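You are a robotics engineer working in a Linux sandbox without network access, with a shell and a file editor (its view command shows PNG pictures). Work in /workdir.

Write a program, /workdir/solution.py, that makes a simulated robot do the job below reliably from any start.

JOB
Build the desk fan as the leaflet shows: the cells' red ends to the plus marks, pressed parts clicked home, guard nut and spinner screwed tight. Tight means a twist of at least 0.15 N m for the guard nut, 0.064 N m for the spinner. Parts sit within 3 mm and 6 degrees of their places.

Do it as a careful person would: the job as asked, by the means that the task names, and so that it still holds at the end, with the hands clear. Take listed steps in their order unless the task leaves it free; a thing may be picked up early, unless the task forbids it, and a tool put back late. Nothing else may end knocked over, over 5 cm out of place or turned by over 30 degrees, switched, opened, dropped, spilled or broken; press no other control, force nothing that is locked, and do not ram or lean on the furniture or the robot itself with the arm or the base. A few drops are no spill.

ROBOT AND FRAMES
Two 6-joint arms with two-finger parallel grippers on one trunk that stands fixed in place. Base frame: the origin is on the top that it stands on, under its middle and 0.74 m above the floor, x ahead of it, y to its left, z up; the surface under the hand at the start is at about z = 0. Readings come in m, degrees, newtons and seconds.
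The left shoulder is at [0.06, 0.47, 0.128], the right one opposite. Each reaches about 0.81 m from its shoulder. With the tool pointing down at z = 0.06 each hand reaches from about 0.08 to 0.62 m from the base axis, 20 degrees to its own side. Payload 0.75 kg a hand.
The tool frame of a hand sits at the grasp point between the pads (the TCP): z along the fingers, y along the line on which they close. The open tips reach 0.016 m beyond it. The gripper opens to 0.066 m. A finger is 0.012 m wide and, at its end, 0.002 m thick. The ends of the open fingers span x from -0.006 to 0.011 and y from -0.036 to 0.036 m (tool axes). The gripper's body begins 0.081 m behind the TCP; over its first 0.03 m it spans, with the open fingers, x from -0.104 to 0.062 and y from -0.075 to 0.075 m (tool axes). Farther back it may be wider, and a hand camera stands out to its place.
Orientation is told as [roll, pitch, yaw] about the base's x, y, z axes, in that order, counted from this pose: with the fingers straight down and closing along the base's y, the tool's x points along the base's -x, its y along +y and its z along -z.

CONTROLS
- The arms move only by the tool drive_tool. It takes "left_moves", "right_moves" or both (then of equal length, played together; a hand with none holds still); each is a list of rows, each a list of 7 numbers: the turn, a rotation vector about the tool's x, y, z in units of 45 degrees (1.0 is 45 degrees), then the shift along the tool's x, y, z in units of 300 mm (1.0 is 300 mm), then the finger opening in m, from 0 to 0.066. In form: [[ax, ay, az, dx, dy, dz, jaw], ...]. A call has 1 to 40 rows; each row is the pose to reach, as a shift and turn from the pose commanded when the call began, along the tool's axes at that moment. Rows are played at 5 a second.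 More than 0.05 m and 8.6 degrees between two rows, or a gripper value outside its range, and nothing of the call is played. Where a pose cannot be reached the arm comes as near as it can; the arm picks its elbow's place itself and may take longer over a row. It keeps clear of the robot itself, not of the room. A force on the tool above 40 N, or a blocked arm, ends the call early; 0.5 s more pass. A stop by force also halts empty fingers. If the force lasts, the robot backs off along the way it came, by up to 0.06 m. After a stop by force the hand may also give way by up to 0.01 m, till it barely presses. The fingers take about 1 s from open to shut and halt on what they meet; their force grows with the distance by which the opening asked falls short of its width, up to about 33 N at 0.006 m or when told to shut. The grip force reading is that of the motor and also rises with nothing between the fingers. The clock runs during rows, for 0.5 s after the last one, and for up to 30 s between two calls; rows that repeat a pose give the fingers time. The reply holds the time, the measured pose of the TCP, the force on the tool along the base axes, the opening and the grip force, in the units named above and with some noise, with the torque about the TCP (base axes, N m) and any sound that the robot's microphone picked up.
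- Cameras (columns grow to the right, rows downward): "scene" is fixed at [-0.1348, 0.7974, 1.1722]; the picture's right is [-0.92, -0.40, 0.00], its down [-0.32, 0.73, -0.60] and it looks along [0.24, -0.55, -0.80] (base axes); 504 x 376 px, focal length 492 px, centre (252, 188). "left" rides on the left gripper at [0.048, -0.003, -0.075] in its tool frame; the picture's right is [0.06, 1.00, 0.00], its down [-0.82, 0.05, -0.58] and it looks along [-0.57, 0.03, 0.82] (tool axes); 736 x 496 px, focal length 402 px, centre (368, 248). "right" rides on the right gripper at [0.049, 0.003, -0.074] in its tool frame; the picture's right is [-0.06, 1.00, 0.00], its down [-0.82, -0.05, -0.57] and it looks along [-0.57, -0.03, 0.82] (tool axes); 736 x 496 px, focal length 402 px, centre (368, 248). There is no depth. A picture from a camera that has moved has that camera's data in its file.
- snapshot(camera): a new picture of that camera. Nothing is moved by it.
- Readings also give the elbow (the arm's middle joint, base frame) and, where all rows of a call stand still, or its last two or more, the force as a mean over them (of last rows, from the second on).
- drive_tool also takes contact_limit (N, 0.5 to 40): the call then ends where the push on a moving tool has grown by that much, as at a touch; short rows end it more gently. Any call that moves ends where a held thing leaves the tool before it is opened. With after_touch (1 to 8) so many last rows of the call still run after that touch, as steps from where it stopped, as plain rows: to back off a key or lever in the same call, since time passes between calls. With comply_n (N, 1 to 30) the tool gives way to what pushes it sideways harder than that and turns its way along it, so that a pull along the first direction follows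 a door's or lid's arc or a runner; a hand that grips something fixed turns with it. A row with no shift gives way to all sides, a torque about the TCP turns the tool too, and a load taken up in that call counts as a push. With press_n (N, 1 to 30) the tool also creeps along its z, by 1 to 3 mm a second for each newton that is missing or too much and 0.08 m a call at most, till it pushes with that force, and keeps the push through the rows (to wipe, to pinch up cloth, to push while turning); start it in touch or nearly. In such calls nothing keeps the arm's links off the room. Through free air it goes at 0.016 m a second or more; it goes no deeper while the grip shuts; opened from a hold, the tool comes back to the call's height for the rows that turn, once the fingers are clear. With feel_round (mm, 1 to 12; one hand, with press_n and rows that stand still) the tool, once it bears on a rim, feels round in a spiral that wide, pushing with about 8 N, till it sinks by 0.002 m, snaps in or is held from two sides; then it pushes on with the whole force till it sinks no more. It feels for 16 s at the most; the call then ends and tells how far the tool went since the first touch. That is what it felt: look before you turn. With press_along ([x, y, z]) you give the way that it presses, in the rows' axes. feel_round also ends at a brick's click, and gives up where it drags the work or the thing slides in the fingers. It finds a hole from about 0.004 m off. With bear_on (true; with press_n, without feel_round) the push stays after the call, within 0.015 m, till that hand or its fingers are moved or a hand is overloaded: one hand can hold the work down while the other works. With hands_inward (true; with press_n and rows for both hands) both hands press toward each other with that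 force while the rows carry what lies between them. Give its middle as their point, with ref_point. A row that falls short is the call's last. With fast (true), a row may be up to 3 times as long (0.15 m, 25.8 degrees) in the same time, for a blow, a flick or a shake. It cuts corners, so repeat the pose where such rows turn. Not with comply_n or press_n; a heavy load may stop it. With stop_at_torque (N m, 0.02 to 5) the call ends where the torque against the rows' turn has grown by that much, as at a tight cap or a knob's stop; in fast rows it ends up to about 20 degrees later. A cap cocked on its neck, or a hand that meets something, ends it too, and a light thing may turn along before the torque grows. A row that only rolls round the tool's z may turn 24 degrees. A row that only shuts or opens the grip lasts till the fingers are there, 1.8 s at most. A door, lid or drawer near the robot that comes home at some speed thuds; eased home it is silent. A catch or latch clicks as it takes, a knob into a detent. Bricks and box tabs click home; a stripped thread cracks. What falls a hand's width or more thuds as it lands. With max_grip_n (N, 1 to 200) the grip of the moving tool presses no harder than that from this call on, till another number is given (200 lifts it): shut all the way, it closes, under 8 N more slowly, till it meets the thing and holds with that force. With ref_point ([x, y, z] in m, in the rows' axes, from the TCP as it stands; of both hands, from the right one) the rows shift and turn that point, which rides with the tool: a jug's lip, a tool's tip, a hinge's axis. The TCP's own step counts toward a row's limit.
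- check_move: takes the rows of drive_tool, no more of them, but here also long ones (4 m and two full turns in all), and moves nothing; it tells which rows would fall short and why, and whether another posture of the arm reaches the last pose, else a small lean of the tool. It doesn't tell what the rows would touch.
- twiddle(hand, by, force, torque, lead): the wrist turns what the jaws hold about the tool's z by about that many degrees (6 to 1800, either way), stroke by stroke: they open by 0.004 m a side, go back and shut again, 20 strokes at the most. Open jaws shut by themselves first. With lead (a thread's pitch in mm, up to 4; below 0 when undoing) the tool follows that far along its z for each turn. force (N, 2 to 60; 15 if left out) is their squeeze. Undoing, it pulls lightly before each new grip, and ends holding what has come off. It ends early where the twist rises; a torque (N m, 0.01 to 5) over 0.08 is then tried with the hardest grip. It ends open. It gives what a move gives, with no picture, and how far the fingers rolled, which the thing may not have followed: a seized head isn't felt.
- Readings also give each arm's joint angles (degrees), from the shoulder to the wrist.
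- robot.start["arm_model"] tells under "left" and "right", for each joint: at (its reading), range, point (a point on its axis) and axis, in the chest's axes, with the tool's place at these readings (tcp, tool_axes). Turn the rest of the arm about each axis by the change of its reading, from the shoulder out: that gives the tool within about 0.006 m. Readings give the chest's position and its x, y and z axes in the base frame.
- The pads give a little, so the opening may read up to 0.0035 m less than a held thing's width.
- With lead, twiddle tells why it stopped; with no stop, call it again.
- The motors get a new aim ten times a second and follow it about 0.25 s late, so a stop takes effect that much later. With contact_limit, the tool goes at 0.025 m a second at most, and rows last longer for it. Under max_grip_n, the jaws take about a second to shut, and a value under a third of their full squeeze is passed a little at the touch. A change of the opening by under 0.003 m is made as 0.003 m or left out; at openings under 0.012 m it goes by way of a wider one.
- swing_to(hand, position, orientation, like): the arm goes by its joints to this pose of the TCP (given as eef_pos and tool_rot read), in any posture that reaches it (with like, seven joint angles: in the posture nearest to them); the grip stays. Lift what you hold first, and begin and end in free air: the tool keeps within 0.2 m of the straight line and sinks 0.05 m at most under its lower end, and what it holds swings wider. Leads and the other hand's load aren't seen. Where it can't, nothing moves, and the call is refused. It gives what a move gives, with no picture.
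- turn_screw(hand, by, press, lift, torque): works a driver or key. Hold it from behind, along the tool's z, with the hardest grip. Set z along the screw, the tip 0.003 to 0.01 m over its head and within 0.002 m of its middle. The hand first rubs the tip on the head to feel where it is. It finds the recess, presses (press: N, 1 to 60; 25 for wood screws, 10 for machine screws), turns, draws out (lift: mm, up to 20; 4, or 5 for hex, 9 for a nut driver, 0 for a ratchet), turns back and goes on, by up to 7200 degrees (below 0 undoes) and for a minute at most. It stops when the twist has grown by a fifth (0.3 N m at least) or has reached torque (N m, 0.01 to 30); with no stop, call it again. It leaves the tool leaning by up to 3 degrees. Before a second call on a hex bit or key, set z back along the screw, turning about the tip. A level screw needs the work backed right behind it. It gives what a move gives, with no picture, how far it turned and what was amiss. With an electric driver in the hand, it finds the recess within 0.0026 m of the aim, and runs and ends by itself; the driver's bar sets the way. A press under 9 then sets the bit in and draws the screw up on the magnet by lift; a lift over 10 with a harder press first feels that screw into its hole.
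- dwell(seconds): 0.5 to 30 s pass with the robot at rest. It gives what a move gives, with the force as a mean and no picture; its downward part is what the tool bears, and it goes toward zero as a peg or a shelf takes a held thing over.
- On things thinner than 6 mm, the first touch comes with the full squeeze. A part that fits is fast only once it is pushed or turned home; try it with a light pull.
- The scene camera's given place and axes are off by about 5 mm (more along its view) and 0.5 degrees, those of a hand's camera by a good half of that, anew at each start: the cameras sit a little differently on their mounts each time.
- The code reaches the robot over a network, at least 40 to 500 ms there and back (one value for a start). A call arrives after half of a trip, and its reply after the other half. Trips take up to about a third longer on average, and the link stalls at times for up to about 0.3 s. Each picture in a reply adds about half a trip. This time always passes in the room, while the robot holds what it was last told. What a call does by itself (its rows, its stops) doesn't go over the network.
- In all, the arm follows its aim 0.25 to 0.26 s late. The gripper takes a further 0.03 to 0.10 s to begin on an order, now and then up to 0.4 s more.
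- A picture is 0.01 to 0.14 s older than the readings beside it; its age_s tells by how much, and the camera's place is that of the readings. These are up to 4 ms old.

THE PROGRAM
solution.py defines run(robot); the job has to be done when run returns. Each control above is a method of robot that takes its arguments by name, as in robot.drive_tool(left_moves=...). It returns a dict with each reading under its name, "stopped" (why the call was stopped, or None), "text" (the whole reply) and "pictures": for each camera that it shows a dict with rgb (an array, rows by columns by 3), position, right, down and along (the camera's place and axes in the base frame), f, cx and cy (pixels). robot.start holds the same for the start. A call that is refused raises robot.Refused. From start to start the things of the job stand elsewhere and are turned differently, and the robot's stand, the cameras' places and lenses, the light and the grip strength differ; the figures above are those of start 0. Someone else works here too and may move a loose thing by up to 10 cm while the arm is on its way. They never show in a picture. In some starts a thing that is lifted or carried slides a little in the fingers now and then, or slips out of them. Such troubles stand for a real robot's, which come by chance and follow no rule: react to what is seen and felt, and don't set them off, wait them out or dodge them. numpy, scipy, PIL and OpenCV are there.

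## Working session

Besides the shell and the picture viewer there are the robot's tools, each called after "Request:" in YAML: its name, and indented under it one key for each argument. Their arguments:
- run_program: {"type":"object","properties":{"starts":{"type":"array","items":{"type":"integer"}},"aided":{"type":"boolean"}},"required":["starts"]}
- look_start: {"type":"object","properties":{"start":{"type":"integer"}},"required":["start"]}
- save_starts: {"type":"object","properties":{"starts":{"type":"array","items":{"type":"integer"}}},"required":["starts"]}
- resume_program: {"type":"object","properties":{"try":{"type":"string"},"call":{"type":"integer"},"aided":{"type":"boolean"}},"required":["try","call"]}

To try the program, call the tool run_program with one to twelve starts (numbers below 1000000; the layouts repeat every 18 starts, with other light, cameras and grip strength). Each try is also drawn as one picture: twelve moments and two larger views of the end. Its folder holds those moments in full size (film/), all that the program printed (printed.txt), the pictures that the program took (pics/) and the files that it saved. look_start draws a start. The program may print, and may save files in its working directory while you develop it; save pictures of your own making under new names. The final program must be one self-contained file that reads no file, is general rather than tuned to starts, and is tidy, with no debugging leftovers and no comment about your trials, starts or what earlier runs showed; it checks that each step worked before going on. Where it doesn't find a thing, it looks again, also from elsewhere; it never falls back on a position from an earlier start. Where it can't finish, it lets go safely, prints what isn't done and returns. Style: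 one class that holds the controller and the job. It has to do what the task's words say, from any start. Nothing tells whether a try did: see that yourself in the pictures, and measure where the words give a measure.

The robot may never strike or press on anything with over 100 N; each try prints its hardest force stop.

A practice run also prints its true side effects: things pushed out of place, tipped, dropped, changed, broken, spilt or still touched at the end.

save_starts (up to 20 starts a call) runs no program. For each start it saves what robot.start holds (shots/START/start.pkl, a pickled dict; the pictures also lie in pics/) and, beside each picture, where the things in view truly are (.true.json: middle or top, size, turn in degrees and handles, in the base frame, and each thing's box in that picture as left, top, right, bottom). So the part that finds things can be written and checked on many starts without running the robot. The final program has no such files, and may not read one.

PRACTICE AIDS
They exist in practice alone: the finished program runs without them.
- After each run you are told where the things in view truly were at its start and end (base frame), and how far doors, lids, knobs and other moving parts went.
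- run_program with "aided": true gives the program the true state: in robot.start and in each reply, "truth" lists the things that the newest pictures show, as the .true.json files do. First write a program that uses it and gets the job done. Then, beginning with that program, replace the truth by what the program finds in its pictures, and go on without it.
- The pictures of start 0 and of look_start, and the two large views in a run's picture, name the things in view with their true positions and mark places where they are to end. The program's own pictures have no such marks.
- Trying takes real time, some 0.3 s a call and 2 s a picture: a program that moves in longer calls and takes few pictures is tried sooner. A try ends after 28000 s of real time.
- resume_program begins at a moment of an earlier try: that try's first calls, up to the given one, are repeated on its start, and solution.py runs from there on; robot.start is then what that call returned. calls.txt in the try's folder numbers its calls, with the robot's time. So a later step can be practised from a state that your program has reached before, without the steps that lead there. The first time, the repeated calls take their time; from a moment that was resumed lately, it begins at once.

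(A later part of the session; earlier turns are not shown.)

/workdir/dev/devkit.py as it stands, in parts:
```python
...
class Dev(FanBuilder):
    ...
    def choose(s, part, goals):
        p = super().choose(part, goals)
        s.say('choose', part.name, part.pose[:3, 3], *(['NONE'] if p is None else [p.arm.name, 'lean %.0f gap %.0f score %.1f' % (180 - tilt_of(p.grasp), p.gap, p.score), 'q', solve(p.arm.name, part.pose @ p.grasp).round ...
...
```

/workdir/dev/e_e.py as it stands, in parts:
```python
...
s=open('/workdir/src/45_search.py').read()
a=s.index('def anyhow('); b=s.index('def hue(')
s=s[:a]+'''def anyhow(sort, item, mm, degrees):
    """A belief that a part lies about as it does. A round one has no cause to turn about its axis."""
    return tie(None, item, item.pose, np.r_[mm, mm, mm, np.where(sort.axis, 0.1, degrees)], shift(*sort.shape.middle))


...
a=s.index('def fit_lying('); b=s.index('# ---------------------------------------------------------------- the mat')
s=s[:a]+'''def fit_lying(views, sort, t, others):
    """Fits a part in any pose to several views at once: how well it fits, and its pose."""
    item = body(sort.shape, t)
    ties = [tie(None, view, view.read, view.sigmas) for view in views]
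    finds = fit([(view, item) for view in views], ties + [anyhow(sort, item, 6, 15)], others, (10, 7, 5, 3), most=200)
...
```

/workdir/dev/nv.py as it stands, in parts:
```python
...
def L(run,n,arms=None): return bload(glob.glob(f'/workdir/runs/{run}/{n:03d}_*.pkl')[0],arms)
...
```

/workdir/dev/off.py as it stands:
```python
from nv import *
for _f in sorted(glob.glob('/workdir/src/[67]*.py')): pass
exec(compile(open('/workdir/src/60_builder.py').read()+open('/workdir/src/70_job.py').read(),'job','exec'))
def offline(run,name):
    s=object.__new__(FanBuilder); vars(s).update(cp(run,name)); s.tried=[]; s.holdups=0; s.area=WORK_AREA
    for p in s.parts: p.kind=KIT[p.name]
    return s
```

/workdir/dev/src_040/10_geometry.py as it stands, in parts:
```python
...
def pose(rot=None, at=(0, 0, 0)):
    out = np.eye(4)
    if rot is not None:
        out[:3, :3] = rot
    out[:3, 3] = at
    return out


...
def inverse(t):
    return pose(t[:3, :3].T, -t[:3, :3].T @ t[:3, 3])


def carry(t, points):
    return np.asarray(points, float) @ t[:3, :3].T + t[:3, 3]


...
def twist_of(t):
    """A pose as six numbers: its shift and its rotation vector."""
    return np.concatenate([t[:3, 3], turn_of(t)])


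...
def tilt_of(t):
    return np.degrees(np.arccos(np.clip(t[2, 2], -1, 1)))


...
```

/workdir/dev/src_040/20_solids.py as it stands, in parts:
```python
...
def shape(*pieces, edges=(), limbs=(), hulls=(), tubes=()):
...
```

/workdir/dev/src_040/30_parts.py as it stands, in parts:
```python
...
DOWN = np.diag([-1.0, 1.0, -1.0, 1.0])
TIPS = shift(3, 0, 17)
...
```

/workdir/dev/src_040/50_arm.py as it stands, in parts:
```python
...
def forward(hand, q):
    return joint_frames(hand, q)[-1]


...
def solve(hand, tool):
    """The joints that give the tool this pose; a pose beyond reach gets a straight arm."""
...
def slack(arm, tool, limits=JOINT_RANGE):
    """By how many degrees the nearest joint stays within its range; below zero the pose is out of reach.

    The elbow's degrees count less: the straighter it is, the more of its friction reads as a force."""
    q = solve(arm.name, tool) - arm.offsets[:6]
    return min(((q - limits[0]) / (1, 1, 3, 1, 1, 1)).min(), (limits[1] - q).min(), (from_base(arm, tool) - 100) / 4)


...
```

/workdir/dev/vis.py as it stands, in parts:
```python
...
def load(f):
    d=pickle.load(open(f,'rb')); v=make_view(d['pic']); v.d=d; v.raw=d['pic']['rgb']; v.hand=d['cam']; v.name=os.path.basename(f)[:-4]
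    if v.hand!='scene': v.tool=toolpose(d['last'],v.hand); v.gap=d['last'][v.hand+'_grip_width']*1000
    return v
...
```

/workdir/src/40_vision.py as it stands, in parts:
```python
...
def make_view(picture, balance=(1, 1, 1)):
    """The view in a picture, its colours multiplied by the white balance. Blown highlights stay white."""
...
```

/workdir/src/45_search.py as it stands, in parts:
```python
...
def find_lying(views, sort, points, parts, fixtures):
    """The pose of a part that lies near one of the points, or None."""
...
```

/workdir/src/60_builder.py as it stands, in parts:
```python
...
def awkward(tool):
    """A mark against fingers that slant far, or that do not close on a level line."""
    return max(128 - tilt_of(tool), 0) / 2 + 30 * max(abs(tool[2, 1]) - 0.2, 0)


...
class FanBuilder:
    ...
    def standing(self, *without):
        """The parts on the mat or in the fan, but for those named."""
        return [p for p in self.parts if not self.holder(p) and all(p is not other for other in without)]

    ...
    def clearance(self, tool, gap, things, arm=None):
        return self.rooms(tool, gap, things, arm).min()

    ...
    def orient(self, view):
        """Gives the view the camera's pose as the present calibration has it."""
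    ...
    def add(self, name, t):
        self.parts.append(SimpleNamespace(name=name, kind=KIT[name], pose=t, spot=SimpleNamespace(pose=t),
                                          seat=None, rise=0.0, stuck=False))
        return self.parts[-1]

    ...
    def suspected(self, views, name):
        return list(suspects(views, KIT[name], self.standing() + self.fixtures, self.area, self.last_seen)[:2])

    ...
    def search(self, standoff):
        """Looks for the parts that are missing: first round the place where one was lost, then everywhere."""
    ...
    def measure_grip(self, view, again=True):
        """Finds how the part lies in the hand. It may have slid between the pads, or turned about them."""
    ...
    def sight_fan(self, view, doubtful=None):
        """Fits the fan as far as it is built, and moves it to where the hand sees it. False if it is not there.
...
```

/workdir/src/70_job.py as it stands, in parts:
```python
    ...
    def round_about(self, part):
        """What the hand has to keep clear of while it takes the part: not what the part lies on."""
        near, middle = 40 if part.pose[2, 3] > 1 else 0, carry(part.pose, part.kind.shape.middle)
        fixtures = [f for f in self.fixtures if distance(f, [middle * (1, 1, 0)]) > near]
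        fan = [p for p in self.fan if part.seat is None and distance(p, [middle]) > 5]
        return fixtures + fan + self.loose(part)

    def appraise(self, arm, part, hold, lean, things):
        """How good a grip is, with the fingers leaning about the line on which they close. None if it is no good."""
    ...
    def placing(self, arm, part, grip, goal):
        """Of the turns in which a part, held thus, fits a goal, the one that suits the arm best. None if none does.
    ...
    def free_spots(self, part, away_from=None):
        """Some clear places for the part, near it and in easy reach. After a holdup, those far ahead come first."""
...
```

Request:
run_program:
  starts: [416,419,421,422]
  aided: true

```text
start 416: the program ran to its end; ended at 1646 s after 976 calls; force stops 0; side effects: none; picture: runs/041_start416/film.png
truly, at the start (base frame, m): weighted foot middle [0.243, 0.025, 0.017], turned 66.0 degrees; back guard middle [0.415, 0.205, 0.022], turned -90.0 degrees; three-blade propeller middle [0.542, 0.433, 0.01], turned 104.0 degrees; front guard middle [0.399, -0.169, 0.021], turned -87.0 degrees; long cell middle [0.21, 0.385, 0.009], turned 10.0 degrees; long cell middle [0.341, 0.364, 0.009], turned 178.0 degrees; battery lid middle [0.125, 0.17, 0.009], turned 4.0 degrees; speed knob middle [0.444, 0.352, 0.007], turned -139.0 degrees; yoke middle [0.426, 0.071, 0.029], turned 157.0 degrees; motor pod middle [0.338, -0.326, 0.044], turned 0.0 degrees; guard nut middle [0.392, -0.402, 0.006], turned 171.0 degrees; spinner middle [0.529, -0.3, 0.008], turned 127.0 degrees; rim clip middle [0.269, -0.21, 0.007], turned -166.0 degrees; centre cap middle [0.524, -0.403, 0.005], turned 89.0 degrees; long cell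 rest middle [0.275, 0.155, 0.004], turned -90.0 degrees; desk fan leaflet middle [0.589, 0.02, 0.133], turned -90.0 degrees
truly, at the end (base frame, m): weighted foot middle [0.24, 0.036, 0.017], turned 179.0 degrees; back guard middle [0.239, 0.003, 0.114], turned 180.0 degrees; three-blade propeller middle [0.243, 0.005, 0.119], turned -60.0 degrees; front guard middle [0.239, 0.002, 0.145], turned 180.0 degrees; battery lid middle [0.24, 0.066, 0.024], turned -1.0 degrees; speed knob middle [0.191, -0.018, 0.029], turned 161.0 degrees; yoke middle [0.239, 0.003, 0.05], turned 179.0 degrees; motor pod middle [0.239, 0.003, 0.092], turned -1.0 degrees; guard nut middle [0.239, 0.003, 0.101], turned -176.0 degrees; spinner middle [0.239, 0.003, 0.137], turned 115.0 degrees; rim clip middle [0.316, 0.002, 0.135], turned 134.0 degrees; centre cap middle [0.239, 0.002, 0.165], turned 149.0 degrees; scent cap middle [0.365, 0.565, 0.007], turned -90.0 degrees; speed wheel middle [0.31, 0.6, 0.006], turned -90.0 degrees; back grille middle [0.445, 0.58, 0.015], turned -90.0 degrees; short cell middle [0.32, 0.675, 0.013], turned -90.0 degrees
The fan is built.

start 419: the program ran to its end; ended at 1858 s after 1027 calls; force stops 0; side effects: none; picture: runs/041_start419/film.png
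truly, at the start (base frame, m): weighted foot middle [0.15, 0.071, 0.017], turned 6.0 degrees; back guard middle [0.406, 0.25, 0.022], turned -89.0 degrees; three-blade propeller middle [0.326, 0.472, 0.01], turned 86.0 degrees; front guard middle [0.415, -0.115, 0.021], turned -90.0 degrees; long cell middle [0.213, 0.499, 0.009], turned -108.0 degrees; long cell middle [0.181, 0.234, 0.009], turned -121.0 degrees; battery lid middle [0.426, 0.077, 0.009], turned -105.0 degrees; speed knob middle [0.233, 0.382, 0.007], turned -114.0 degrees; yoke middle [0.317, 0.072, 0.029], turned 4.0 degrees; motor pod middle [0.335, -0.258, 0.044], turned -101.0 degrees; guard nut middle [0.599, -0.236, 0.006], turned -115.0 degrees; spinner middle [0.287, -0.392, 0.008], turned 151.0 degrees; rim clip middle [0.324, -0.344, 0.007], turned 96.0 degrees; rim clip middle [0.549, -0.228, 0.007], turned -178.0 degrees; centre cap middle [0.387, -0.427, 0.005], turned -112.0 degrees; yoke rest middle [0.275, -0.065, 0.006], turned -90.0 degrees
truly, at the end (base frame, m): weighted foot middle [0.233, 0.037, 0.017], turned 179.0 degrees; back guard middle [0.232, 0.005, 0.114], turned 179.0 degrees; three-blade propeller middle [0.229, 0.007, 0.119], turned 63.0 degrees; front guard middle [0.232, 0.004, 0.145], turned 179.0 degrees; battery lid middle [0.233, 0.067, 0.024], turned -1.0 degrees; speed knob middle [0.184, -0.016, 0.029], turned -172.0 degrees; yoke middle [0.232, 0.004, 0.05], turned 179.0 degrees; motor pod middle [0.232, 0.004, 0.092], turned 179.0 degrees; guard nut middle [0.232, 0.004, 0.101], turned 10.0 degrees; spinner middle [0.232, 0.004, 0.137], turned -81.0 degrees; rim clip middle [0.309, 0.004, 0.135], turned 161.0 degrees; centre cap middle [0.232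, 0.004, 0.165], turned -52.0 degrees; scent cap middle [0.365, 0.615, 0.007], turned -90.0 degrees; speed wheel middle [0.31, 0.65, 0.006], turned -90.0 degrees; long cell rest middle [0.275, 0.205, 0.004], turned -90.0 degrees; back grille middle [0.445, 0.63, 0.015], turned -90.0 degrees
The fan is built.

start 421: the program ran to its end; ended at 1990 s after 1255 calls; force stops 0; side effects: none; picture: runs/041_start421/film.png
truly, at the start (base frame, m): weighted foot middle [0.338, 0.08, 0.017], turned 80.0 degrees; back guard middle [0.415, 0.255, 0.022], turned -90.0 degrees; three-blade propeller middle [0.345, 0.481, 0.01], turned 77.0 degrees; front guard middle [0.398, -0.117, 0.021], turned -98.0 degrees; long cell middle [0.255, 0.205, 0.013], turned -90.0 degrees; long cell middle [0.147, 0.071, 0.009], turned -97.0 degrees; battery lid middle [0.242, 0.289, 0.009], turned -171.0 degrees; speed knob middle [0.216, 0.12, 0.007], turned -179.0 degrees; yoke middle [0.287, -0.285, 0.029], turned 104.0 degrees; motor pod middle [0.203, -0.303, 0.044], turned -82.0 degrees; guard nut middle [0.359, -0.308, 0.006], turned 106.0 degrees; spinner middle [0.556, -0.281, 0.008], turned 78.0 degrees; rim clip middle [0.335, -0.248, 0.007], turned 42.0 degrees; centre cap middle [0.211, 0.013, 0.005], turned -84.0 degrees; long cell rest middle [0.275, 0.205, 0.004], turned -90.0 degrees; yoke rest middle [0.275, -0.065, 0.006], turned -90.0 degrees
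truly, at the end (base frame, m): weighted foot middle [0.25, 0.041, 0.017], turned 179.0 degrees; back guard middle [0.249, 0.008, 0.114], turned 178.0 degrees; three-blade propeller middle [0.245, 0.01, 0.119], turned 59.0 degrees; front guard middle [0.249, 0.007, 0.145], turned 178.0 degrees; battery lid middle [0.25, 0.07, 0.024], turned 178.0 degrees; speed knob middle [0.2, -0.012, 0.029], turned 160.0 degrees; yoke middle [0.249, 0.008, 0.05], turned -2.0 degrees; motor pod middle [0.249, 0.008, 0.092], turned 178.0 degrees; guard nut middle [0.249, 0.008, 0.101], turned 104.0 degrees; spinner middle [0.249, 0.008, 0.137], turned 103.0 degrees; rim clip middle [0.326, 0.005, 0.135], turned -162.0 degrees; rim clip middle [0.172, 0.01, 0.135], turned -178.0 degrees; centre cap middle [0.249, 0.007, 0.165], turned 155.0 degrees; scent cap middle [0.365, 0.615, 0.007], turned -90.0 degrees; speed wheel middle [0.31, 0.65, 0.006], turned -90.0 degrees; long cell rest middle [0.275, 0.205, 0.004], turned -90.0 degrees
Trouble with fitting the cell: the cell does not go in.
Trouble with fitting the cell: the cell does not go in.
Trouble with fitting the second cell: the cell sits askew.
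The fan is built.

start 422: the program ran to its end; ended at 1930 s after 1140 calls; force stops 0; side effects: none; picture: runs/041_start422/film.png
truly, at the start (base frame, m): weighted foot middle [0.373, 0.076, 0.017], turned -4.0 degrees; back guard middle [0.415, 0.255, 0.022], turned -90.0 degrees; three-blade propeller middle [0.373, 0.47, 0.01], turned -154.0 degrees; front guard middle [0.397, -0.116, 0.021], turned 93.0 degrees; long cell middle [0.239, -0.007, 0.009], turned -171.0 degrees; long cell middle [0.096, 0.349, 0.009], turned 115.0 degrees; battery lid middle [0.219, 0.306, 0.009], turned -38.0 degrees; yoke middle [0.097, -0.217, 0.029], turned -6.0 degrees; motor pod middle [0.499, -0.337, 0.044], turned -109.0 degrees; guard nut middle [0.17, -0.169, 0.006], turned 176.0 degrees; spinner middle [0.428, -0.243, 0.008], turned -82.0 degrees; rim clip middle [0.342, -0.38, 0.007], turned -129.0 degrees; rim clip middle [0.359, -0.238, 0.007], turned 120.0 degrees; centre cap middle [0.104, 0.011, 0.005], turned 165.0 degrees; long cell rest middle [0.275, 0.205, 0.004], turned -90.0 degrees; desk fan leaflet middle [0.589, 0.07, 0.133], turned -90.0 degrees
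truly, at the end (base frame, m): weighted foot middle [0.252, 0.033, 0.017], turned 179.0 degrees; back guard middle [0.251, 0.0, 0.114], turned 179.0 degrees; three-blade propeller middle [0.251, -0.004, 0.119], turned 179.0 degrees; front guard middle [0.251, 0.0, 0.145], turned -1.0 degrees; battery lid middle [0.253, 0.063, 0.024], turned -1.0 degrees; speed knob middle [0.203, -0.02, 0.029], turned -124.0 degrees; guard nut middle [0.252, 0.0, 0.101], turned 131.0 degrees; rim clip middle [0.328, -0.002, 0.135], turned -149.0 degrees; rim clip middle [0.174, 0.002, 0.135], turned -101.0 degrees; centre cap middle [0.251, 0.0, 0.165], turned -154.0 degrees; long cell rest middle [0.275, 0.205, 0.004], turned -90.0 degrees; back grille middle [0.445, 0.63, 0.015], turned -90.0 degrees; short cell rest middle [0.32, 0.725, 0.004], turned 0.0 degrees; handle cover middle [0.43, 0.725, 0.01], turned -93.0 degrees; yoke rest middle [0.275, -0.065, 0.006], turned -90.0 degrees
Trouble with fitting the second clip: the right hand does not get to its place.
Trouble with fitting the cap: the cap is not where it was.
The fan is built.
```

```bash
cd /workdir; awk '/===== backguard0/,/===== nut0/' runs/041_start421/dev.txt | cut -c1-200; for d in runs/03[3459]* runs/041*; do echo $d $(awk '/===== backguard0/,/===== nut0/' $d/dev.txt | grep -E "push|miss back" | sed -E 's/.*(push . [0-9]+ \[[^]]*\]).*/\1/; s/.*(miss back guard \[[^]]*\]).*/\1/' | tr '\n' ' '); done | cut -c6-200
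```

```text
[607 t855 r994 p105] ===== backguard0
[607 t855 r994 p105] choose back guard [420.8 254.1   0. ] left lean 0 gap 23 score 13.5 q [-36.  12. 112.   0.  55.  53.]
[610 t863 r1003 p106]   sight back guard 0.92 0.92 500  [ 0.9 -0.1 -0.1]
[612 t865 r1005 p107]   sight back guard 0.92 0.90 500  [-0.  -0.2  0. ]
[619 t873 r1012 p108]   held 0.86 413 [ 0.1 -0.1 -2.  -0.4  0.   0.2] gap 2.0
[621 t879 r1021 p109]   held 0.87 411 [0.  0.  0.  0.2 0.  0. ] gap 2.0
[621 t879 r1021 p109]   fan  foot 0.87/135 lid 0.79/147 yoke 0.76/217 pod 0.68/350 [-0.  -0.3 -0.4 -0.1]
[625 t883 r1028 p110]   held 0.87 411 [ 0. -0.  0.  0.  0. -0.] gap 2.0
[625 t883 r1029 p110]   fan  foot 0.92/132 lid 0.84/156 yoke 0.68/222 pod 0.66/328 [-0.1  0.2  0.2  0. ]
[637 t898 r1054 p110]   push l 3 [ 0.1  0.2 -0.5] F [-0. -1.  6.] 12.2(0.2) 7.1(0.6) 3.2(1.1) t(1.2) 1.5(0.1) 0.2(0.1)
[641 t903 r1061 p111]   fan  foot 0.94/142 lid 0.86/195 yoke 0.72/253 pod 0.79/286 back  0.89/350 [ 0.2 -0.1  0.1 -0. ] miss back guard [ 0.1 -0.3  0.9  0.1 -0.4 -0.2] rise 0.0
[641 t903 r1061 p111]   truth foot [0.251, 0.043] 179.0 [('back guard', -1, 33, 114, 0), ('pod', -1, 33, 92, 0)]
[641 t903 r1061 p111] ===== nut0
033_start324 push l 3 [-1. 0.7 -1.1] push l 3 [-0.9 1.2 -1.8] miss back guard [-0.4 0.1 0.2 -0.3 -0.1 0.4]
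033_start325 push l 3 [-0.6 0.5 -1.7] push l 3 [-0.7 1. -2.5] miss back guard [-0.4 0. -0.1 -0.3 0.2 0.4]
033_start326 push l 3 [-0.7 0.9 -1.1] push l 3 [-1. 1.4 -1.9] miss back guard [-0.3 0. 0.5 -0.3 0. 0.6]
033_start327 push l 3 [ 0.1 -0. -1.4] push l 3 [ 0. 0.2 -2. ] miss back guard [-0.2 -0.3 -0.6 -0.2 -0.1 0. ]
033_start328 push l 3 [-0.8 0.5 -0.6] push l 3 [-0.5 0.8 -1.1] miss back guard [-0.5 0. 0.3 -0.3 -0.3 -0.2]
033_start330 push l 3 [ 0.1 0.5 -0.3] push l 3 [ 0. 0.6 -0.6] miss back guard [ 0. -0.1 1.4 -0.4 0.1 1. ]
033_start331 push l 3 [-0.3 1.2 -2.2] push l 3 [-0.1 1.3 -3.4] push l 3 [ 0.3 1.7 -4.5] miss back guard [ 0.1 -0.3 -0.2 -0.2 -0.5 0. ]
033_start336 push l 3 [-0.3 0.3 0. ] push l 3 [-0.4 0.2 -0.9] miss back guard [-0.3 -0. 0.5 -0.2 0.1 0.7]
033_start338 push l 3 [-0.3 1.4 -1.2] push l 3 [-0.1 1.3 -1.5] miss back guard [-0.1 0.1 0.8 -0.4 0.1 0.2]
034_start342 push l 3 [-0.2 0.4 -0.8] push l 3 [-0.4 0.5 -1.3] miss back guard [-0.1 -0.1 0.2 -0.4 -0. 0.8]
034_start348 push l 3 [-0.7 0. 0.8] miss back guard [-0.2 -0.1 1.5 -0.6 0.1 0.3]
034_start350 push l 3 [-0.3 0.5 -1.1] push l 3 [-0.4 0.7 -1.6] miss back guard [-0.2 0.1 0.7 -0.2 -0.3 0. ]
034_start351 push l 3 [-0.4 1.1 -1.8] push l 3 [-0.3 2.1 -2.7] miss back guard [-0.1 0.1 0.2 0.1 -0.1 0.2]
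034_start353 push l 3 [-0.3 0. -1.1] push l 3 [-0.2 0.3 -1.4] miss back guard [-0.1 -0.5 0.5 -0.2 -0. -0. ]
034_start356 push l 3 [-0. 1.1 -0.6] miss back guard [-0.2 0.1 0.5 -0.4 -0.1 0.4]
034_start357 push l 3 [-0.1 0.5 -1.4] push l 3 [-0.1 0.7 -1.7] miss back guard [ 0. -0.1 0.4 -0.1 0. 0.2]
034_start358 push l 3 [-0.2 0.6 -0.5] push l 3 [ 0. 1.1 -1.7] push l 3 [ 0. 1.3 -2.2] miss back guard [-0.1 -0. 0.3 -0.1 -0.1 0.2]
034_start359
035_start360
035_start361
035_start362
035_start363
035_start364
035_start366
039_start387 push l 3 [ 0.1 0.2 -0.7] push l 3 [ 0. 0.5 -1.2] miss back guard [-0.2 -0. 0. -0.1 -0.4 0.7]
039_start388 push l 3 [-0.2 -0.1 -1. ] miss back guard [ 0.1 -0.5 0.4 -0.2 -0.2 0.7]
039_start389 push l 3 [-0.3 0.9 -2. ] push l 3 [-0.1 0.7 -2.3] miss back guard [-0.1 -0.3 0.3 -0.2 -0. -0.3]
039_start391 push l 3 [-0.6 0.2 -0.4] push l 3 [-0.6 0.5 -0.9] miss back guard [-0.4 -0. 0.2 -0.5 -0.1 0.6]
039_start394 push l 3 [-0.1 0.9 -1.4] push l 3 [-0.1 0.9 -1.9] miss back guard [ 0.1 -0.5 0.4 -0.2 -0.2 0.3]
039_start395 push l 3 [-0.1 0.7 -0.6] miss back guard [-0.1 0. 0.3 -0.3 0.5 0. ]
039_start396 push l 3 [-0. 0.4 -1. ] push l 3 [-0.1 0.8 -1.6] miss back guard [ 0.1 -0. 0.1 -0.5 -0.1 0.5]
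039_start400 push l 3 [-1.1 0.7 -1.1] push l 3 [-0.8 0.9 -1.9] miss back guard [-0.5 0. -0.3 -0.1 -0.4 -0.1]
039_start401 push l 3 [ 0.5 0.7 -1.2] push l 3 [ 0.4 0.8 -1.4] miss back guard [ 0.2 -0.5 0.4 -0.3 -0.1 0.1]
039_start404 push l 3 [ 0.1 0.3 -1. ] push l 3 [-0.2 1.1 -2.3] push l 3 [-0.3 1.7 -3.5] push l 3 [-0.3 1.7 -3.9] miss back guard [ 0. -0.1 0.4 -0. -0.2 0.8]
041_start416 push l 3 [-0.4 0.3 -0.7] push l 3 [-0.4 0.5 -1. ] miss back guard [-0.4 -0. 0.3 -0.2 0.1 0.7]
041_start419 push l 3 [-0.6 0.8 -1. ] push l 3 [-0.6 0.9 -1.3] miss back guard [-0.4 0. 0.4 -0.3 -0. 0.4]
041_start421 push l 3 [ 0.1 0.2 -0.5] miss back guard [ 0.1 -0.3 0.9 0.1 -0.4 -0.2]
041_start422 push l 3 [-0.5 0.3 0.1] push l 3 [-0.8 0.5 -0.8] miss back guard [-0.5 -0. 0.5 -0.2 -0.3 0.1]
```

```bash
cd /workdir; awk '/===== clip1/,/===== cap0/' runs/041_start422/dev.txt | cut -c1-170 | head -40; sed -n '/def sink/,/def push/p' dev/devkit.py | cut -c1-250; sed -n 455,498p runs/040_start421/calls.txt | tr '\n' ';'
```

```text
[979 t1668 r2270 p133] ===== clip1
[979 t1668 r2270 p133] choose clip [ 345.1 -375.9    0. ] right lean 0 gap 35 score 14.0 q [ 18.   4. 128.   0.  48.  -2.]
[983 t1682 r2284 p134]   sight clip 0.79 1.00 127  [ 0.7  0.1 -0. ]
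[985 t1684 r2287 p135]   sight clip 0.80 1.00 128  [-0.4  0.2 -0. ]
[994 t1694 r2299 p136]   held 0.79 67 [-0.2  0.  -0.4 -0.   0.  -0. ] gap 13.8
[996 t1698 r2306 p137]   fan  foot 0.45/225 lid 0.19/86 yoke 0.60/122 pod 0.75/52 back  0.72/326 front 0.82/350 [-0.6 -0.3 -1.3  0.4]
[998 t1702 r2313 p138]   held 0.70 66 [-0.1 -0.  -0.  -0.   0.  -0. ] gap 13.8
[998 t1702 r2313 p138]   fan  foot 0.57/122 back  0.73/311 front 0.81/350 [-0.4  0.7  0.   0.2]
[1003 t1708 r2324 p139]   held 0.68 66 [-0. -0. -0. -0. -0. -0.] gap 13.8
[1003 t1708 r2324 p139]   fan  foot 0.50/113 back  0.65/264 front 0.76/350 [ 0.7 -0.4  0.3 -0. ]
   SETBACK the right hand does not get to its place
[1019 t1728 r2361 p139] RECOVER after the right hand does not get to its place
[1022 t1735 r2372 p140]   held 0.79 66 [-0.  0. -0. -0.  0. -0.] gap 13.8
[1032 t1748 r2392 p141]   sight clip 0.80 1.00 127  [-0.1  0.1 -0. ]
[1032 t1748 r2392 p141] choose clip [ 339.4 -380.7    0. ] right lean 0 gap 35 score 14.0 q [ 18.   3. 129.   0.  48.  -2.]
[1034 t1750 r2394 p142]   sight clip 0.80 1.00 127  [-0.1 -0.1  0. ]
[1036 t1752 r2397 p143]   sight clip 0.80 1.00 128  [-0.1  0.2 -0. ]
[1047 t1765 r2412 p144]   held 0.79 67 [-0.4  0.  -0.6 -0.   0.  -0. ] gap 13.8
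[1049 t1769 r2418 p145]   fan  foot 0.44/234 lid 0.23/88 yoke 0.64/132 pod 0.83/60 back  0.76/327 front 0.81/350 [-0.5  0.1 -0.4 -0. ]
[1051 t1773 r2426 p146]   held 0.70 67 [-0.1  0.  -0.  -0.  -0.  -0. ] gap 13.8
[1051 t1773 r2426 p146]   fan  foot 0.61/121 back  0.71/306 front 0.77/350 [ 0.1 -0.2  0.3 -0.1]
[1054 t1776 r2432 p147]   held 0.67 67 [-0. -0.  0. -0. -0. -0.] gap 13.8
[1054 t1776 r2432 p147]   fan  foot 0.43/113 back  0.61/261 front 0.73/350 [ 0.  -0.2  0.2 -0.1]
[1067 t1792 r2472 p147]   push r 3 [-0.3 -0.4  1.9] F [10. 15. 18.] 7.8(0.8) t(0.6) 7.6(0.5) 5.4(0.7) t(1.0) 5.1(0.5) 2.5(0.4) 2.0(0.2) 2.0(0.3) 2.2(0.3)
[1071 t1798 r2484 p148]   fan  foot 0.50/119 back  0.64/278 front 0.75/350 clip 0.70/119 [-0.2  0.2 -0.  -0. ] miss clip [-0.4 -0.2  0.6  0.4 -0.5  0. ] rise 2.2
[1071 t1798 r2484 p148] pinch 1
[1074 t1809 r2498 p149]   fan  foot 0.91/187 yoke 0.62/73 pod 0.70/89 back  0.70/281 spinn 0.80/59 front 0.71/324 clip 0.55/76 [ 1.8 -0.5  1.6 -0.1]
[1076 t1813 r2502 p149]   trim [ 2.6  0.  -2.5] [ 0.8  0.6 -0.3] q [ -34.   43.   84.  -89.   92. -143.] sag [ 0.1  0.2  0.2 -0.3  0.2  0.4]
[1077 t1814 r2503 p149]   trim [ 0.8  0.6 -0.3] [ 0.1 -0.1  0.5] q [ -34.   43.   84.  -89.   92. -143.] sag [ 0.1  0.2  0.2 -0.3  0.2  0.5]
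[1078 t1814 r2505 p150]   fan  foot 1.00/117 yoke 0.73/22 pod 0.60/43 back  0.68/264 spinn 0.82/60 front 0.68/317 clip 0.45/76 [ 0.3  0.4 -0.2 -0. ]
[1080 t1818 r2508 p150]   trim [ 1.1 -1.3 -0.9] [ 0.2 -0.5  1.1] q [ -37.   43.   84.  -91.   90. -144.] sag [ 0.1  0.1  0.3 -0.2  0.2  0.8]
[1081 t1819 r2509 p150]   trim [ 0.2 -0.5  1.1] [ 0.2 -0.5  1.1] q [ -37.   43.   83.  -90.   90. -144.] sag [ 0.2  0.1  0.3 -0.1  0.2  0.8]
[1082 t1820 r2511 p150]   trim [ 0.2 -0.5  1.1] [-0.1  0.3 -0.5] q [ -37.   43.   83.  -90.   90. -144.] sag [ 0.1  0.1  0.3 -0.3  0.2  0.8]
   #1083 drive_tool {'heard': 'snap'}
[1083 t1826 r2533 p150]   jaw 22.1 moved [ 0.  -0.2  1.9] F [-2.  3. -0.] 33.2
[1085 t1828 r2541 p150]   jaw 46.1 moved [ 0.2  0.1 -0.1] F [ 5. -4. -0.] 0.2
[1086 t1830 r2544 p150] pinched 0
[1086 t1830 r2544 p150]   truth foot [0.252, 0.033] 179.0 [('clip', -77, 34, 137, 32), ('clip', 77, 32, 135, 80)]
[1086 t1830 r2544 p150] ===== cap0
    def sink(s, arm, goal, **k):
        n = s.robot.n; super().sink(arm, goal, **k)
        if s.robot.n - n > 9: s.say('  sink', s.robot.n - n, (s.tool(arm) - goal)[:3, 3])
    def creep(s, arm, goal, free=True):
        r = super().creep(arm, goal, free)
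        if not free and s.offs(arm) is not None: s.trail = getattr(s, 'trail', []) + ['%.1f(%.1f)' % (s.offs(arm)[2], norm(s.offs(arm)[:2]))]
        return r
    def push(s, arm, force, over=None):
455 669.0 s snapshot;456 670.6 s drive_tool;457 670.6 s snapshot;458 672.2 s drive_tool;459 673.4 s drive_tool;460 674.5 s drive_tool;461 675.7 s drive_tool;462 676.9 s drive_tool;463 678.0 s drive_tool;464 679.4 s drive_tool;465 680.5 s drive_tool;466 681.9 s drive_tool;467 682.9 s drive_tool;468 684.2 s drive_tool;469 684.3 s snapshot;470 690.1 s drive_tool;471 690.2 s snapshot;472 691.8 s drive_tool;473 692.9 s drive_tool;474 694.1 s drive_tool;475 694.1 s snapshot;476 695.7 s drive_tool;477 696.9 s drive_tool;478 698.0 s drive_tool;479 699.2 s drive_tool;480 700.4 s drive_tool;481 701.5 s drive_tool;482 702.7 s drive_tool;483 703.9 s drive_tool;484 705.0 s drive_tool;485 706.2 s drive_tool;486 707.4 s drive_tool;487 708.5 s drive_tool;488 709.7 s drive_tool;489 710.8 s drive_tool;490 712.2 s drive_tool;491 713.4 s drive_tool;492 714.9 s drive_tool;493 716.5 s drive_tool;494 718.1 s drive_tool;495 719.6 s drive_tool;496 720.8 s drive_tool;497 722.7 s drive_tool;498 722.8 s snapshot;
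```

```bash
cd /workdir/dev; cat > t99.py <<'E'
from off import *
import re
def tool(r,h): return pose(Rotation.from_euler('xyz',r[h+'_tool_rot'],degrees=True).as_matrix(),1000*np.array(r[h+'_eef_pos']))@DOWN
log=pickle.load(open('/workdir/runs/041_start422/log.pkl','rb')); s=offline('041_start422','clip1'); a=s.arms[1]
for n,name,kw,r in log:
    if 1000<=n<=1020:
        q=solve('right',tool(r,'right'))+a.offsets[:6]; print(n,len(kw.get('right_moves',[])),(forward('right',q)@TIPS)[:3,3].round(1),q.round(2),r['right_ft_force'])
for d in sorted(glob.glob('/workdir/runs/039*')+glob.glob('/workdir/runs/041*')):
    t=open(d+'/dev.txt').read(); i=int(re.search(r'\[(\d+) .*===== backguard0',t).group(1)); j=int(re.search(r'\[(\d+) .*===== nut0',t).group(1))
    g=[1000*r['left_grip_width'] for n,name,kw,r in pickle.load(open(d+'/log.pkl','rb')) if i<n<j and r['left_grip_width']<0.008]
    print(d[-12:],np.round(g[2:],1))
E
OMP_NUM_THREADS=1 python t99.py | cut -c1-170
```

```text
1000 3 [328.4   4.3 147.7] [ 60.02  45.29  31.67   0.51 103.27  60.56] [-0.8, -0.8, -3.0]
1001 3 [328.    2.3 147.2] [ 59.98  45.23  31.89   0.44 103.65  60.5 ] [0.8, 2.1, -1.4]
1002 3 [328.4   3.1 148.5] [ 60.    45.16  31.76   0.41 103.49  60.51] [9.8, 16.2, 5.9]
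1004 3 [328.4   3.3 144.3] [ 60.05  45.13  32.65   0.32 102.81  60.54] [-1.6, -2.8, -3.6]
1005 3 [327.8   2.7 147.9] [ 60.07  45.11  31.97   0.32 103.5   60.56] [-11.1, -19.0, -8.9]
1006 3 [328.2   5.  145.3] [ 60.22  44.27  34.02   0.13 101.39  61.2 ] [0.3, 0.2, -0.7]
1007 3 [326.9   1.3 141. ] [ 60.14  44.47  34.52   0.17 102.09  60.61] [-6.4, -8.4, -6.3]
1008 3 [327.5   3.  148.1] [ 60.14  43.85  34.26   0.25 101.75  60.53] [-9.6, -20.4, -9.1]
1009 3 [327.6   1.8 146.4] [ 60.08  43.78  34.73   0.2  101.67  60.87] [-1.2, -1.7, -2.6]
1010 3 [327.4   2.4 138.8] [ 60.12  43.94  35.92   0.24 100.68  60.73] [13.6, 22.9, 7.9]
1011 3 [327.3   1.7 140. ] [ 60.13  43.28  36.9    0.16 100.08  60.73] [16.5, 27.1, 8.8]
1012 3 [325.3  -0.3 145. ] [ 60.18  44.1   34.43   0.22 102.68  60.75] [-0.2, -1.1, -2.3]
1013 3 [327.2   2.8 150.1] [ 60.17  44.09  33.43   0.2  102.43  60.66] [-11.9, -20.3, -9.4]
1014 3 [328.    4.2 150.3] [ 60.09  44.5   32.63   0.44 102.61  60.62] [-7.1, -11.9, -4.9]
1015 3 [329.5   4.7 152.3] [ 60.11  44.54  32.17   0.08 102.62  60.66] [-12.2, -21.7, -9.6]
1016 3 [328.6   5.7 145.2] [ 60.15  44.38  33.84   0.31 101.33  60.67] [-4.9, -7.9, -5.0]
1017 3 [327.8   4.  146.5] [ 60.13  44.26  33.83   0.34 101.83  60.65] [2.4, 5.6, 2.1]
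1018 3 [326.6   1.1 143. ] [ 60.09  44.46  34.14   0.31 102.43  60.59] [-1.8, -3.4, -3.9]
1019 3 [327.7   1.4 143.2] [ 60.06  44.54  33.95   0.18 102.36  60.64] [-3.2, -6.9, -3.3]
1020 4 [323.2  -5.3 170.1] [ 60.07  43.74  30.14   0.3  106.93  60.63] [6.3, 12.1, 3.9]
039_start387 [2. 2. 2. 2. 2. 2. 2. 2. 2. 2. 2. 2. 2. 2. 2. 2. 2. 2. 2. 2. 2.]
039_start388 [2.  2.  2.  2.  2.  2.  2.  2.  2.  2.  2.  2.  2.  2.  2.  2.  2.  2.  2.  2.2]
039_start389 [2.  2.  2.  2.  2.  2.  2.  2.  2.  2.  2.  2.  2.  2.  2.  2.  2.  2.  2.  2.2 2.2 2.2]
039_start391 [2. 2. 2. 2. 2. 2. 2. 2. 2. 2. 2. 2. 2. 2. 2. 2. 2. 2. 2. 2. 2. 2. 2. 2. 2. 2.]
039_start394 [1.9 1.9 1.9 1.9 1.9 1.9 1.9 1.9 1.9 1.9 1.9 1.9 1.9 1.9 1.9 1.9 1.9 2.2 2.2 2.2]
039_start395 [2. 2. 2. 2. 2. 2. 2. 2. 2. 2. 2. 2. 2. 2. 2. 2. 2. 2. 2. 2. 2. 2.]
039_start396 [2.1 1.9 1.9 1.9 2.1 2.1 2.1 2.1 2.1 1.9 1.9 1.9 1.9 1.9 1.9 2.1 2.1 2.2]
039_start400 [2.  2.  2.  2.  2.  2.  2.  2.  2.  2.  2.  2.  2.  2.  2.  2.2 2.2]
039_start401 [1.9 1.9 1.9 1.9 1.9 1.9 1.9 1.9 1.9 1.9 1.9 1.9 1.9 1.9 1.9 1.9 1.9 1.9 1.9 1.9 1.9 1.9 1.9 1.9 1.9 2.1 2.1 2.1]
039_start404 [2.  2.  2.  2.  2.  2.  2.  2.  2.  2.  2.  2.  2.  2.  2.  2.  2.  2.4 2.4 2.7]
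041_start416 [2.1 2.1 2.1 2.1 2.1 2.1 2.1 2.1 2.1 2.1 2.1 2.1 2.1 2.1 2.1 2.1 2.1 2.1 2.1]
041_start419 [1.9 1.9 1.9 1.9 1.9 1.9 1.9 1.9 1.9 1.9 1.9 1.9 1.9 1.9 1.9 1.9 1.9 1.9 2.1 2.1]
041_start421 [2. 2. 2. 2. 2. 2. 2. 2. 2. 2. 2. 2. 2. 2. 2. 2. 2. 2.]
041_start422 [1.9 1.9 1.9 1.9 1.9 1.9 1.9 1.9 1.9 1.9 1.9 1.9 1.9 1.9 1.9 1.9 1.9 1.9 1.9 1.9 1.9 1.9 1.9 1.9 1.9 1.9 1.9 1.9 1.9 1.9 1.9 1.9]
```

```bash
cd /workdir/dev; cat >> fin.py <<'E'
def CV(s,run,n,gap=66.0):
    """view from a final-build run, with the calibration of builder s"""
    f=glob.glob('/workdir/runs/%s/pics/%03d_[lr]*.png'%(run,n))[0]; a=[a for a in s.arms if a.name==f[:-4].split('_')[-1]][0]
    p=json.load(open(f[:-3]+'json')); p['rgb']=cv2.imread(f)[:,:,::-1].copy(); v=make_view(p,a.balance); v.raw=p['rgb']
    v.arm,v.joints,v.gap=a,solve(a.name,v.read@inverse(a.mount)),gap; return s.orient(v)
E
cat > t100.py <<'E'
from fin import *
s=offline('041_start421','backguard0'); s.meets_itself=lambda *a:False
g=[p for p in s.parts if p.name=='back guard'][0]; a=s.arms[0]; sort=g.kind
a.part=g; a.grip=L('041_start421',110).d['arm']['grip']; v=CV(s,'040_start421',515,2.0)
f=s.measure_grip(v,again=False); print(f.share, s.sight_fan(v).share); v=CV(s,'040_start421',519,2.0); f=s.measure_grip(v); print(f.share, s.sight_fan(v).share)
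print('held vs foot',twist_of(inverse(s.fan[0].pose)@v.tool@a.grip).round(1),[(p.name,twist_of(inverse(s.fan[0].pose)@p.pose).round(1)) for p in s.fan[-1:]], twist_of(s.fan[0].pose).round(1))
pickle.dump((a.grip,[p.pose for p in s.fan]),open('g421.pkl','wb'))
a.part=None; s.parts=[p for p in s.parts if p is not g]
for ns in ((545,547,549,552),(554,556,558,560)):
    views=[CV(s,'040_start421',n) for n in ns]; s.last_seen=np.array([250,7,112.])
    t=find_lying(views,sort,s.suspected(views,'back guard')+[s.last_seen],s.standing(),s.fixtures); print(None if t is None else (twist_of(inverse(s.fan[0].pose)@t).round(1),tilt_of(t),carry(t,sort.shape.middle).round(1)))
part=s.add('back guard',t); spots=s.free_spots(part); print(len(spots), s.choose(part,spots)); pickle.dump(t,open('h421.pkl','wb'))
things=s.round_about(part); print([getattr(x,'name','fix') for x in things])
for arm in s.arms:
  for h in sort.grips:
    tool=t@h.tips@inverse(TIPS); print(arm.name,tool[:3,3].round(),'slack %.1f tilt %.0f awk %.1f room %.1f'%(slack(arm,tool),tilt_of(tool),awkward(tool),s.clearance(tool,15,things)), s.appraise(arm,part,h,0,things) is not None, [s.placing(arm,part,inverse(h.tips@inverse(TIPS)),x) is not None for x in spots])
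E
OMP_NUM_THREADS=1 python t100.py | cut -c1-250
```

```text
0.8695652173913043 0.9090909090909091
0.8481927710843373 0.9384615384615385
held vs foot [   1.5   33.   114.8   -0.    -0.2 -179.9] [('pod', array([   0.1,   33. ,   47.8,   -0.2,   -0.1, -179.9]))] [ 257.    39.6   -0.     0.2    0.1 -178.9]
None
(array([  0.7,  24.6, 101.8,  30.6,   8.6,  -2.5]), np.float64(31.71206443832118), array([253.4,  25.9, 120.4]))
10 None
['fix', 'fix', 'fix', 'fix', 'fix', 'fix', 'fix', 'fix', 'foot', 'cell', 'cell', 'lid', 'knob', 'yoke', 'pod', 'front guard', 'propeller', 'cap', 'nut', 'spinner', 'clip', 'clip']
left [244. -22. 165.] slack 21.3 tilt 148 awk 9.1 room 19.4 False [False, False, True, True, False, False, False, True, False, False]
left [250. -22. 166.] slack 21.1 tilt 148 awk 9.1 room 19.5 False [False, False, True, True, False, False, False, True, False, False]
left [253.  89. 100.] slack 11.5 tilt 148 awk 9.1 room 40.1 False [False, False, True, True, False, False, False, True, False, False]
left [258.  89. 101.] slack 12.0 tilt 148 awk 9.1 room 40.1 False [False, False, True, True, False, False, False, True, False, False]
right [244. -22. 165.] slack -16.4 tilt 148 awk 9.1 room 19.4 False [True, True, False, False, True, True, True, False, True, True]
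right [250. -22. 166.] slack -16.2 tilt 148 awk 9.1 room 19.5 False [True, True, False, False, True, True, True, False, True, True]
right [253.  89. 100.] slack -9.5 tilt 148 awk 9.1 room 40.1 False [True, True, False, False, True, True, True, False, True, True]
right [258.  89. 101.] slack -9.4 tilt 148 awk 9.1 room 40.1 False [True, True, False, False, True, True, True, False, True, True]
```

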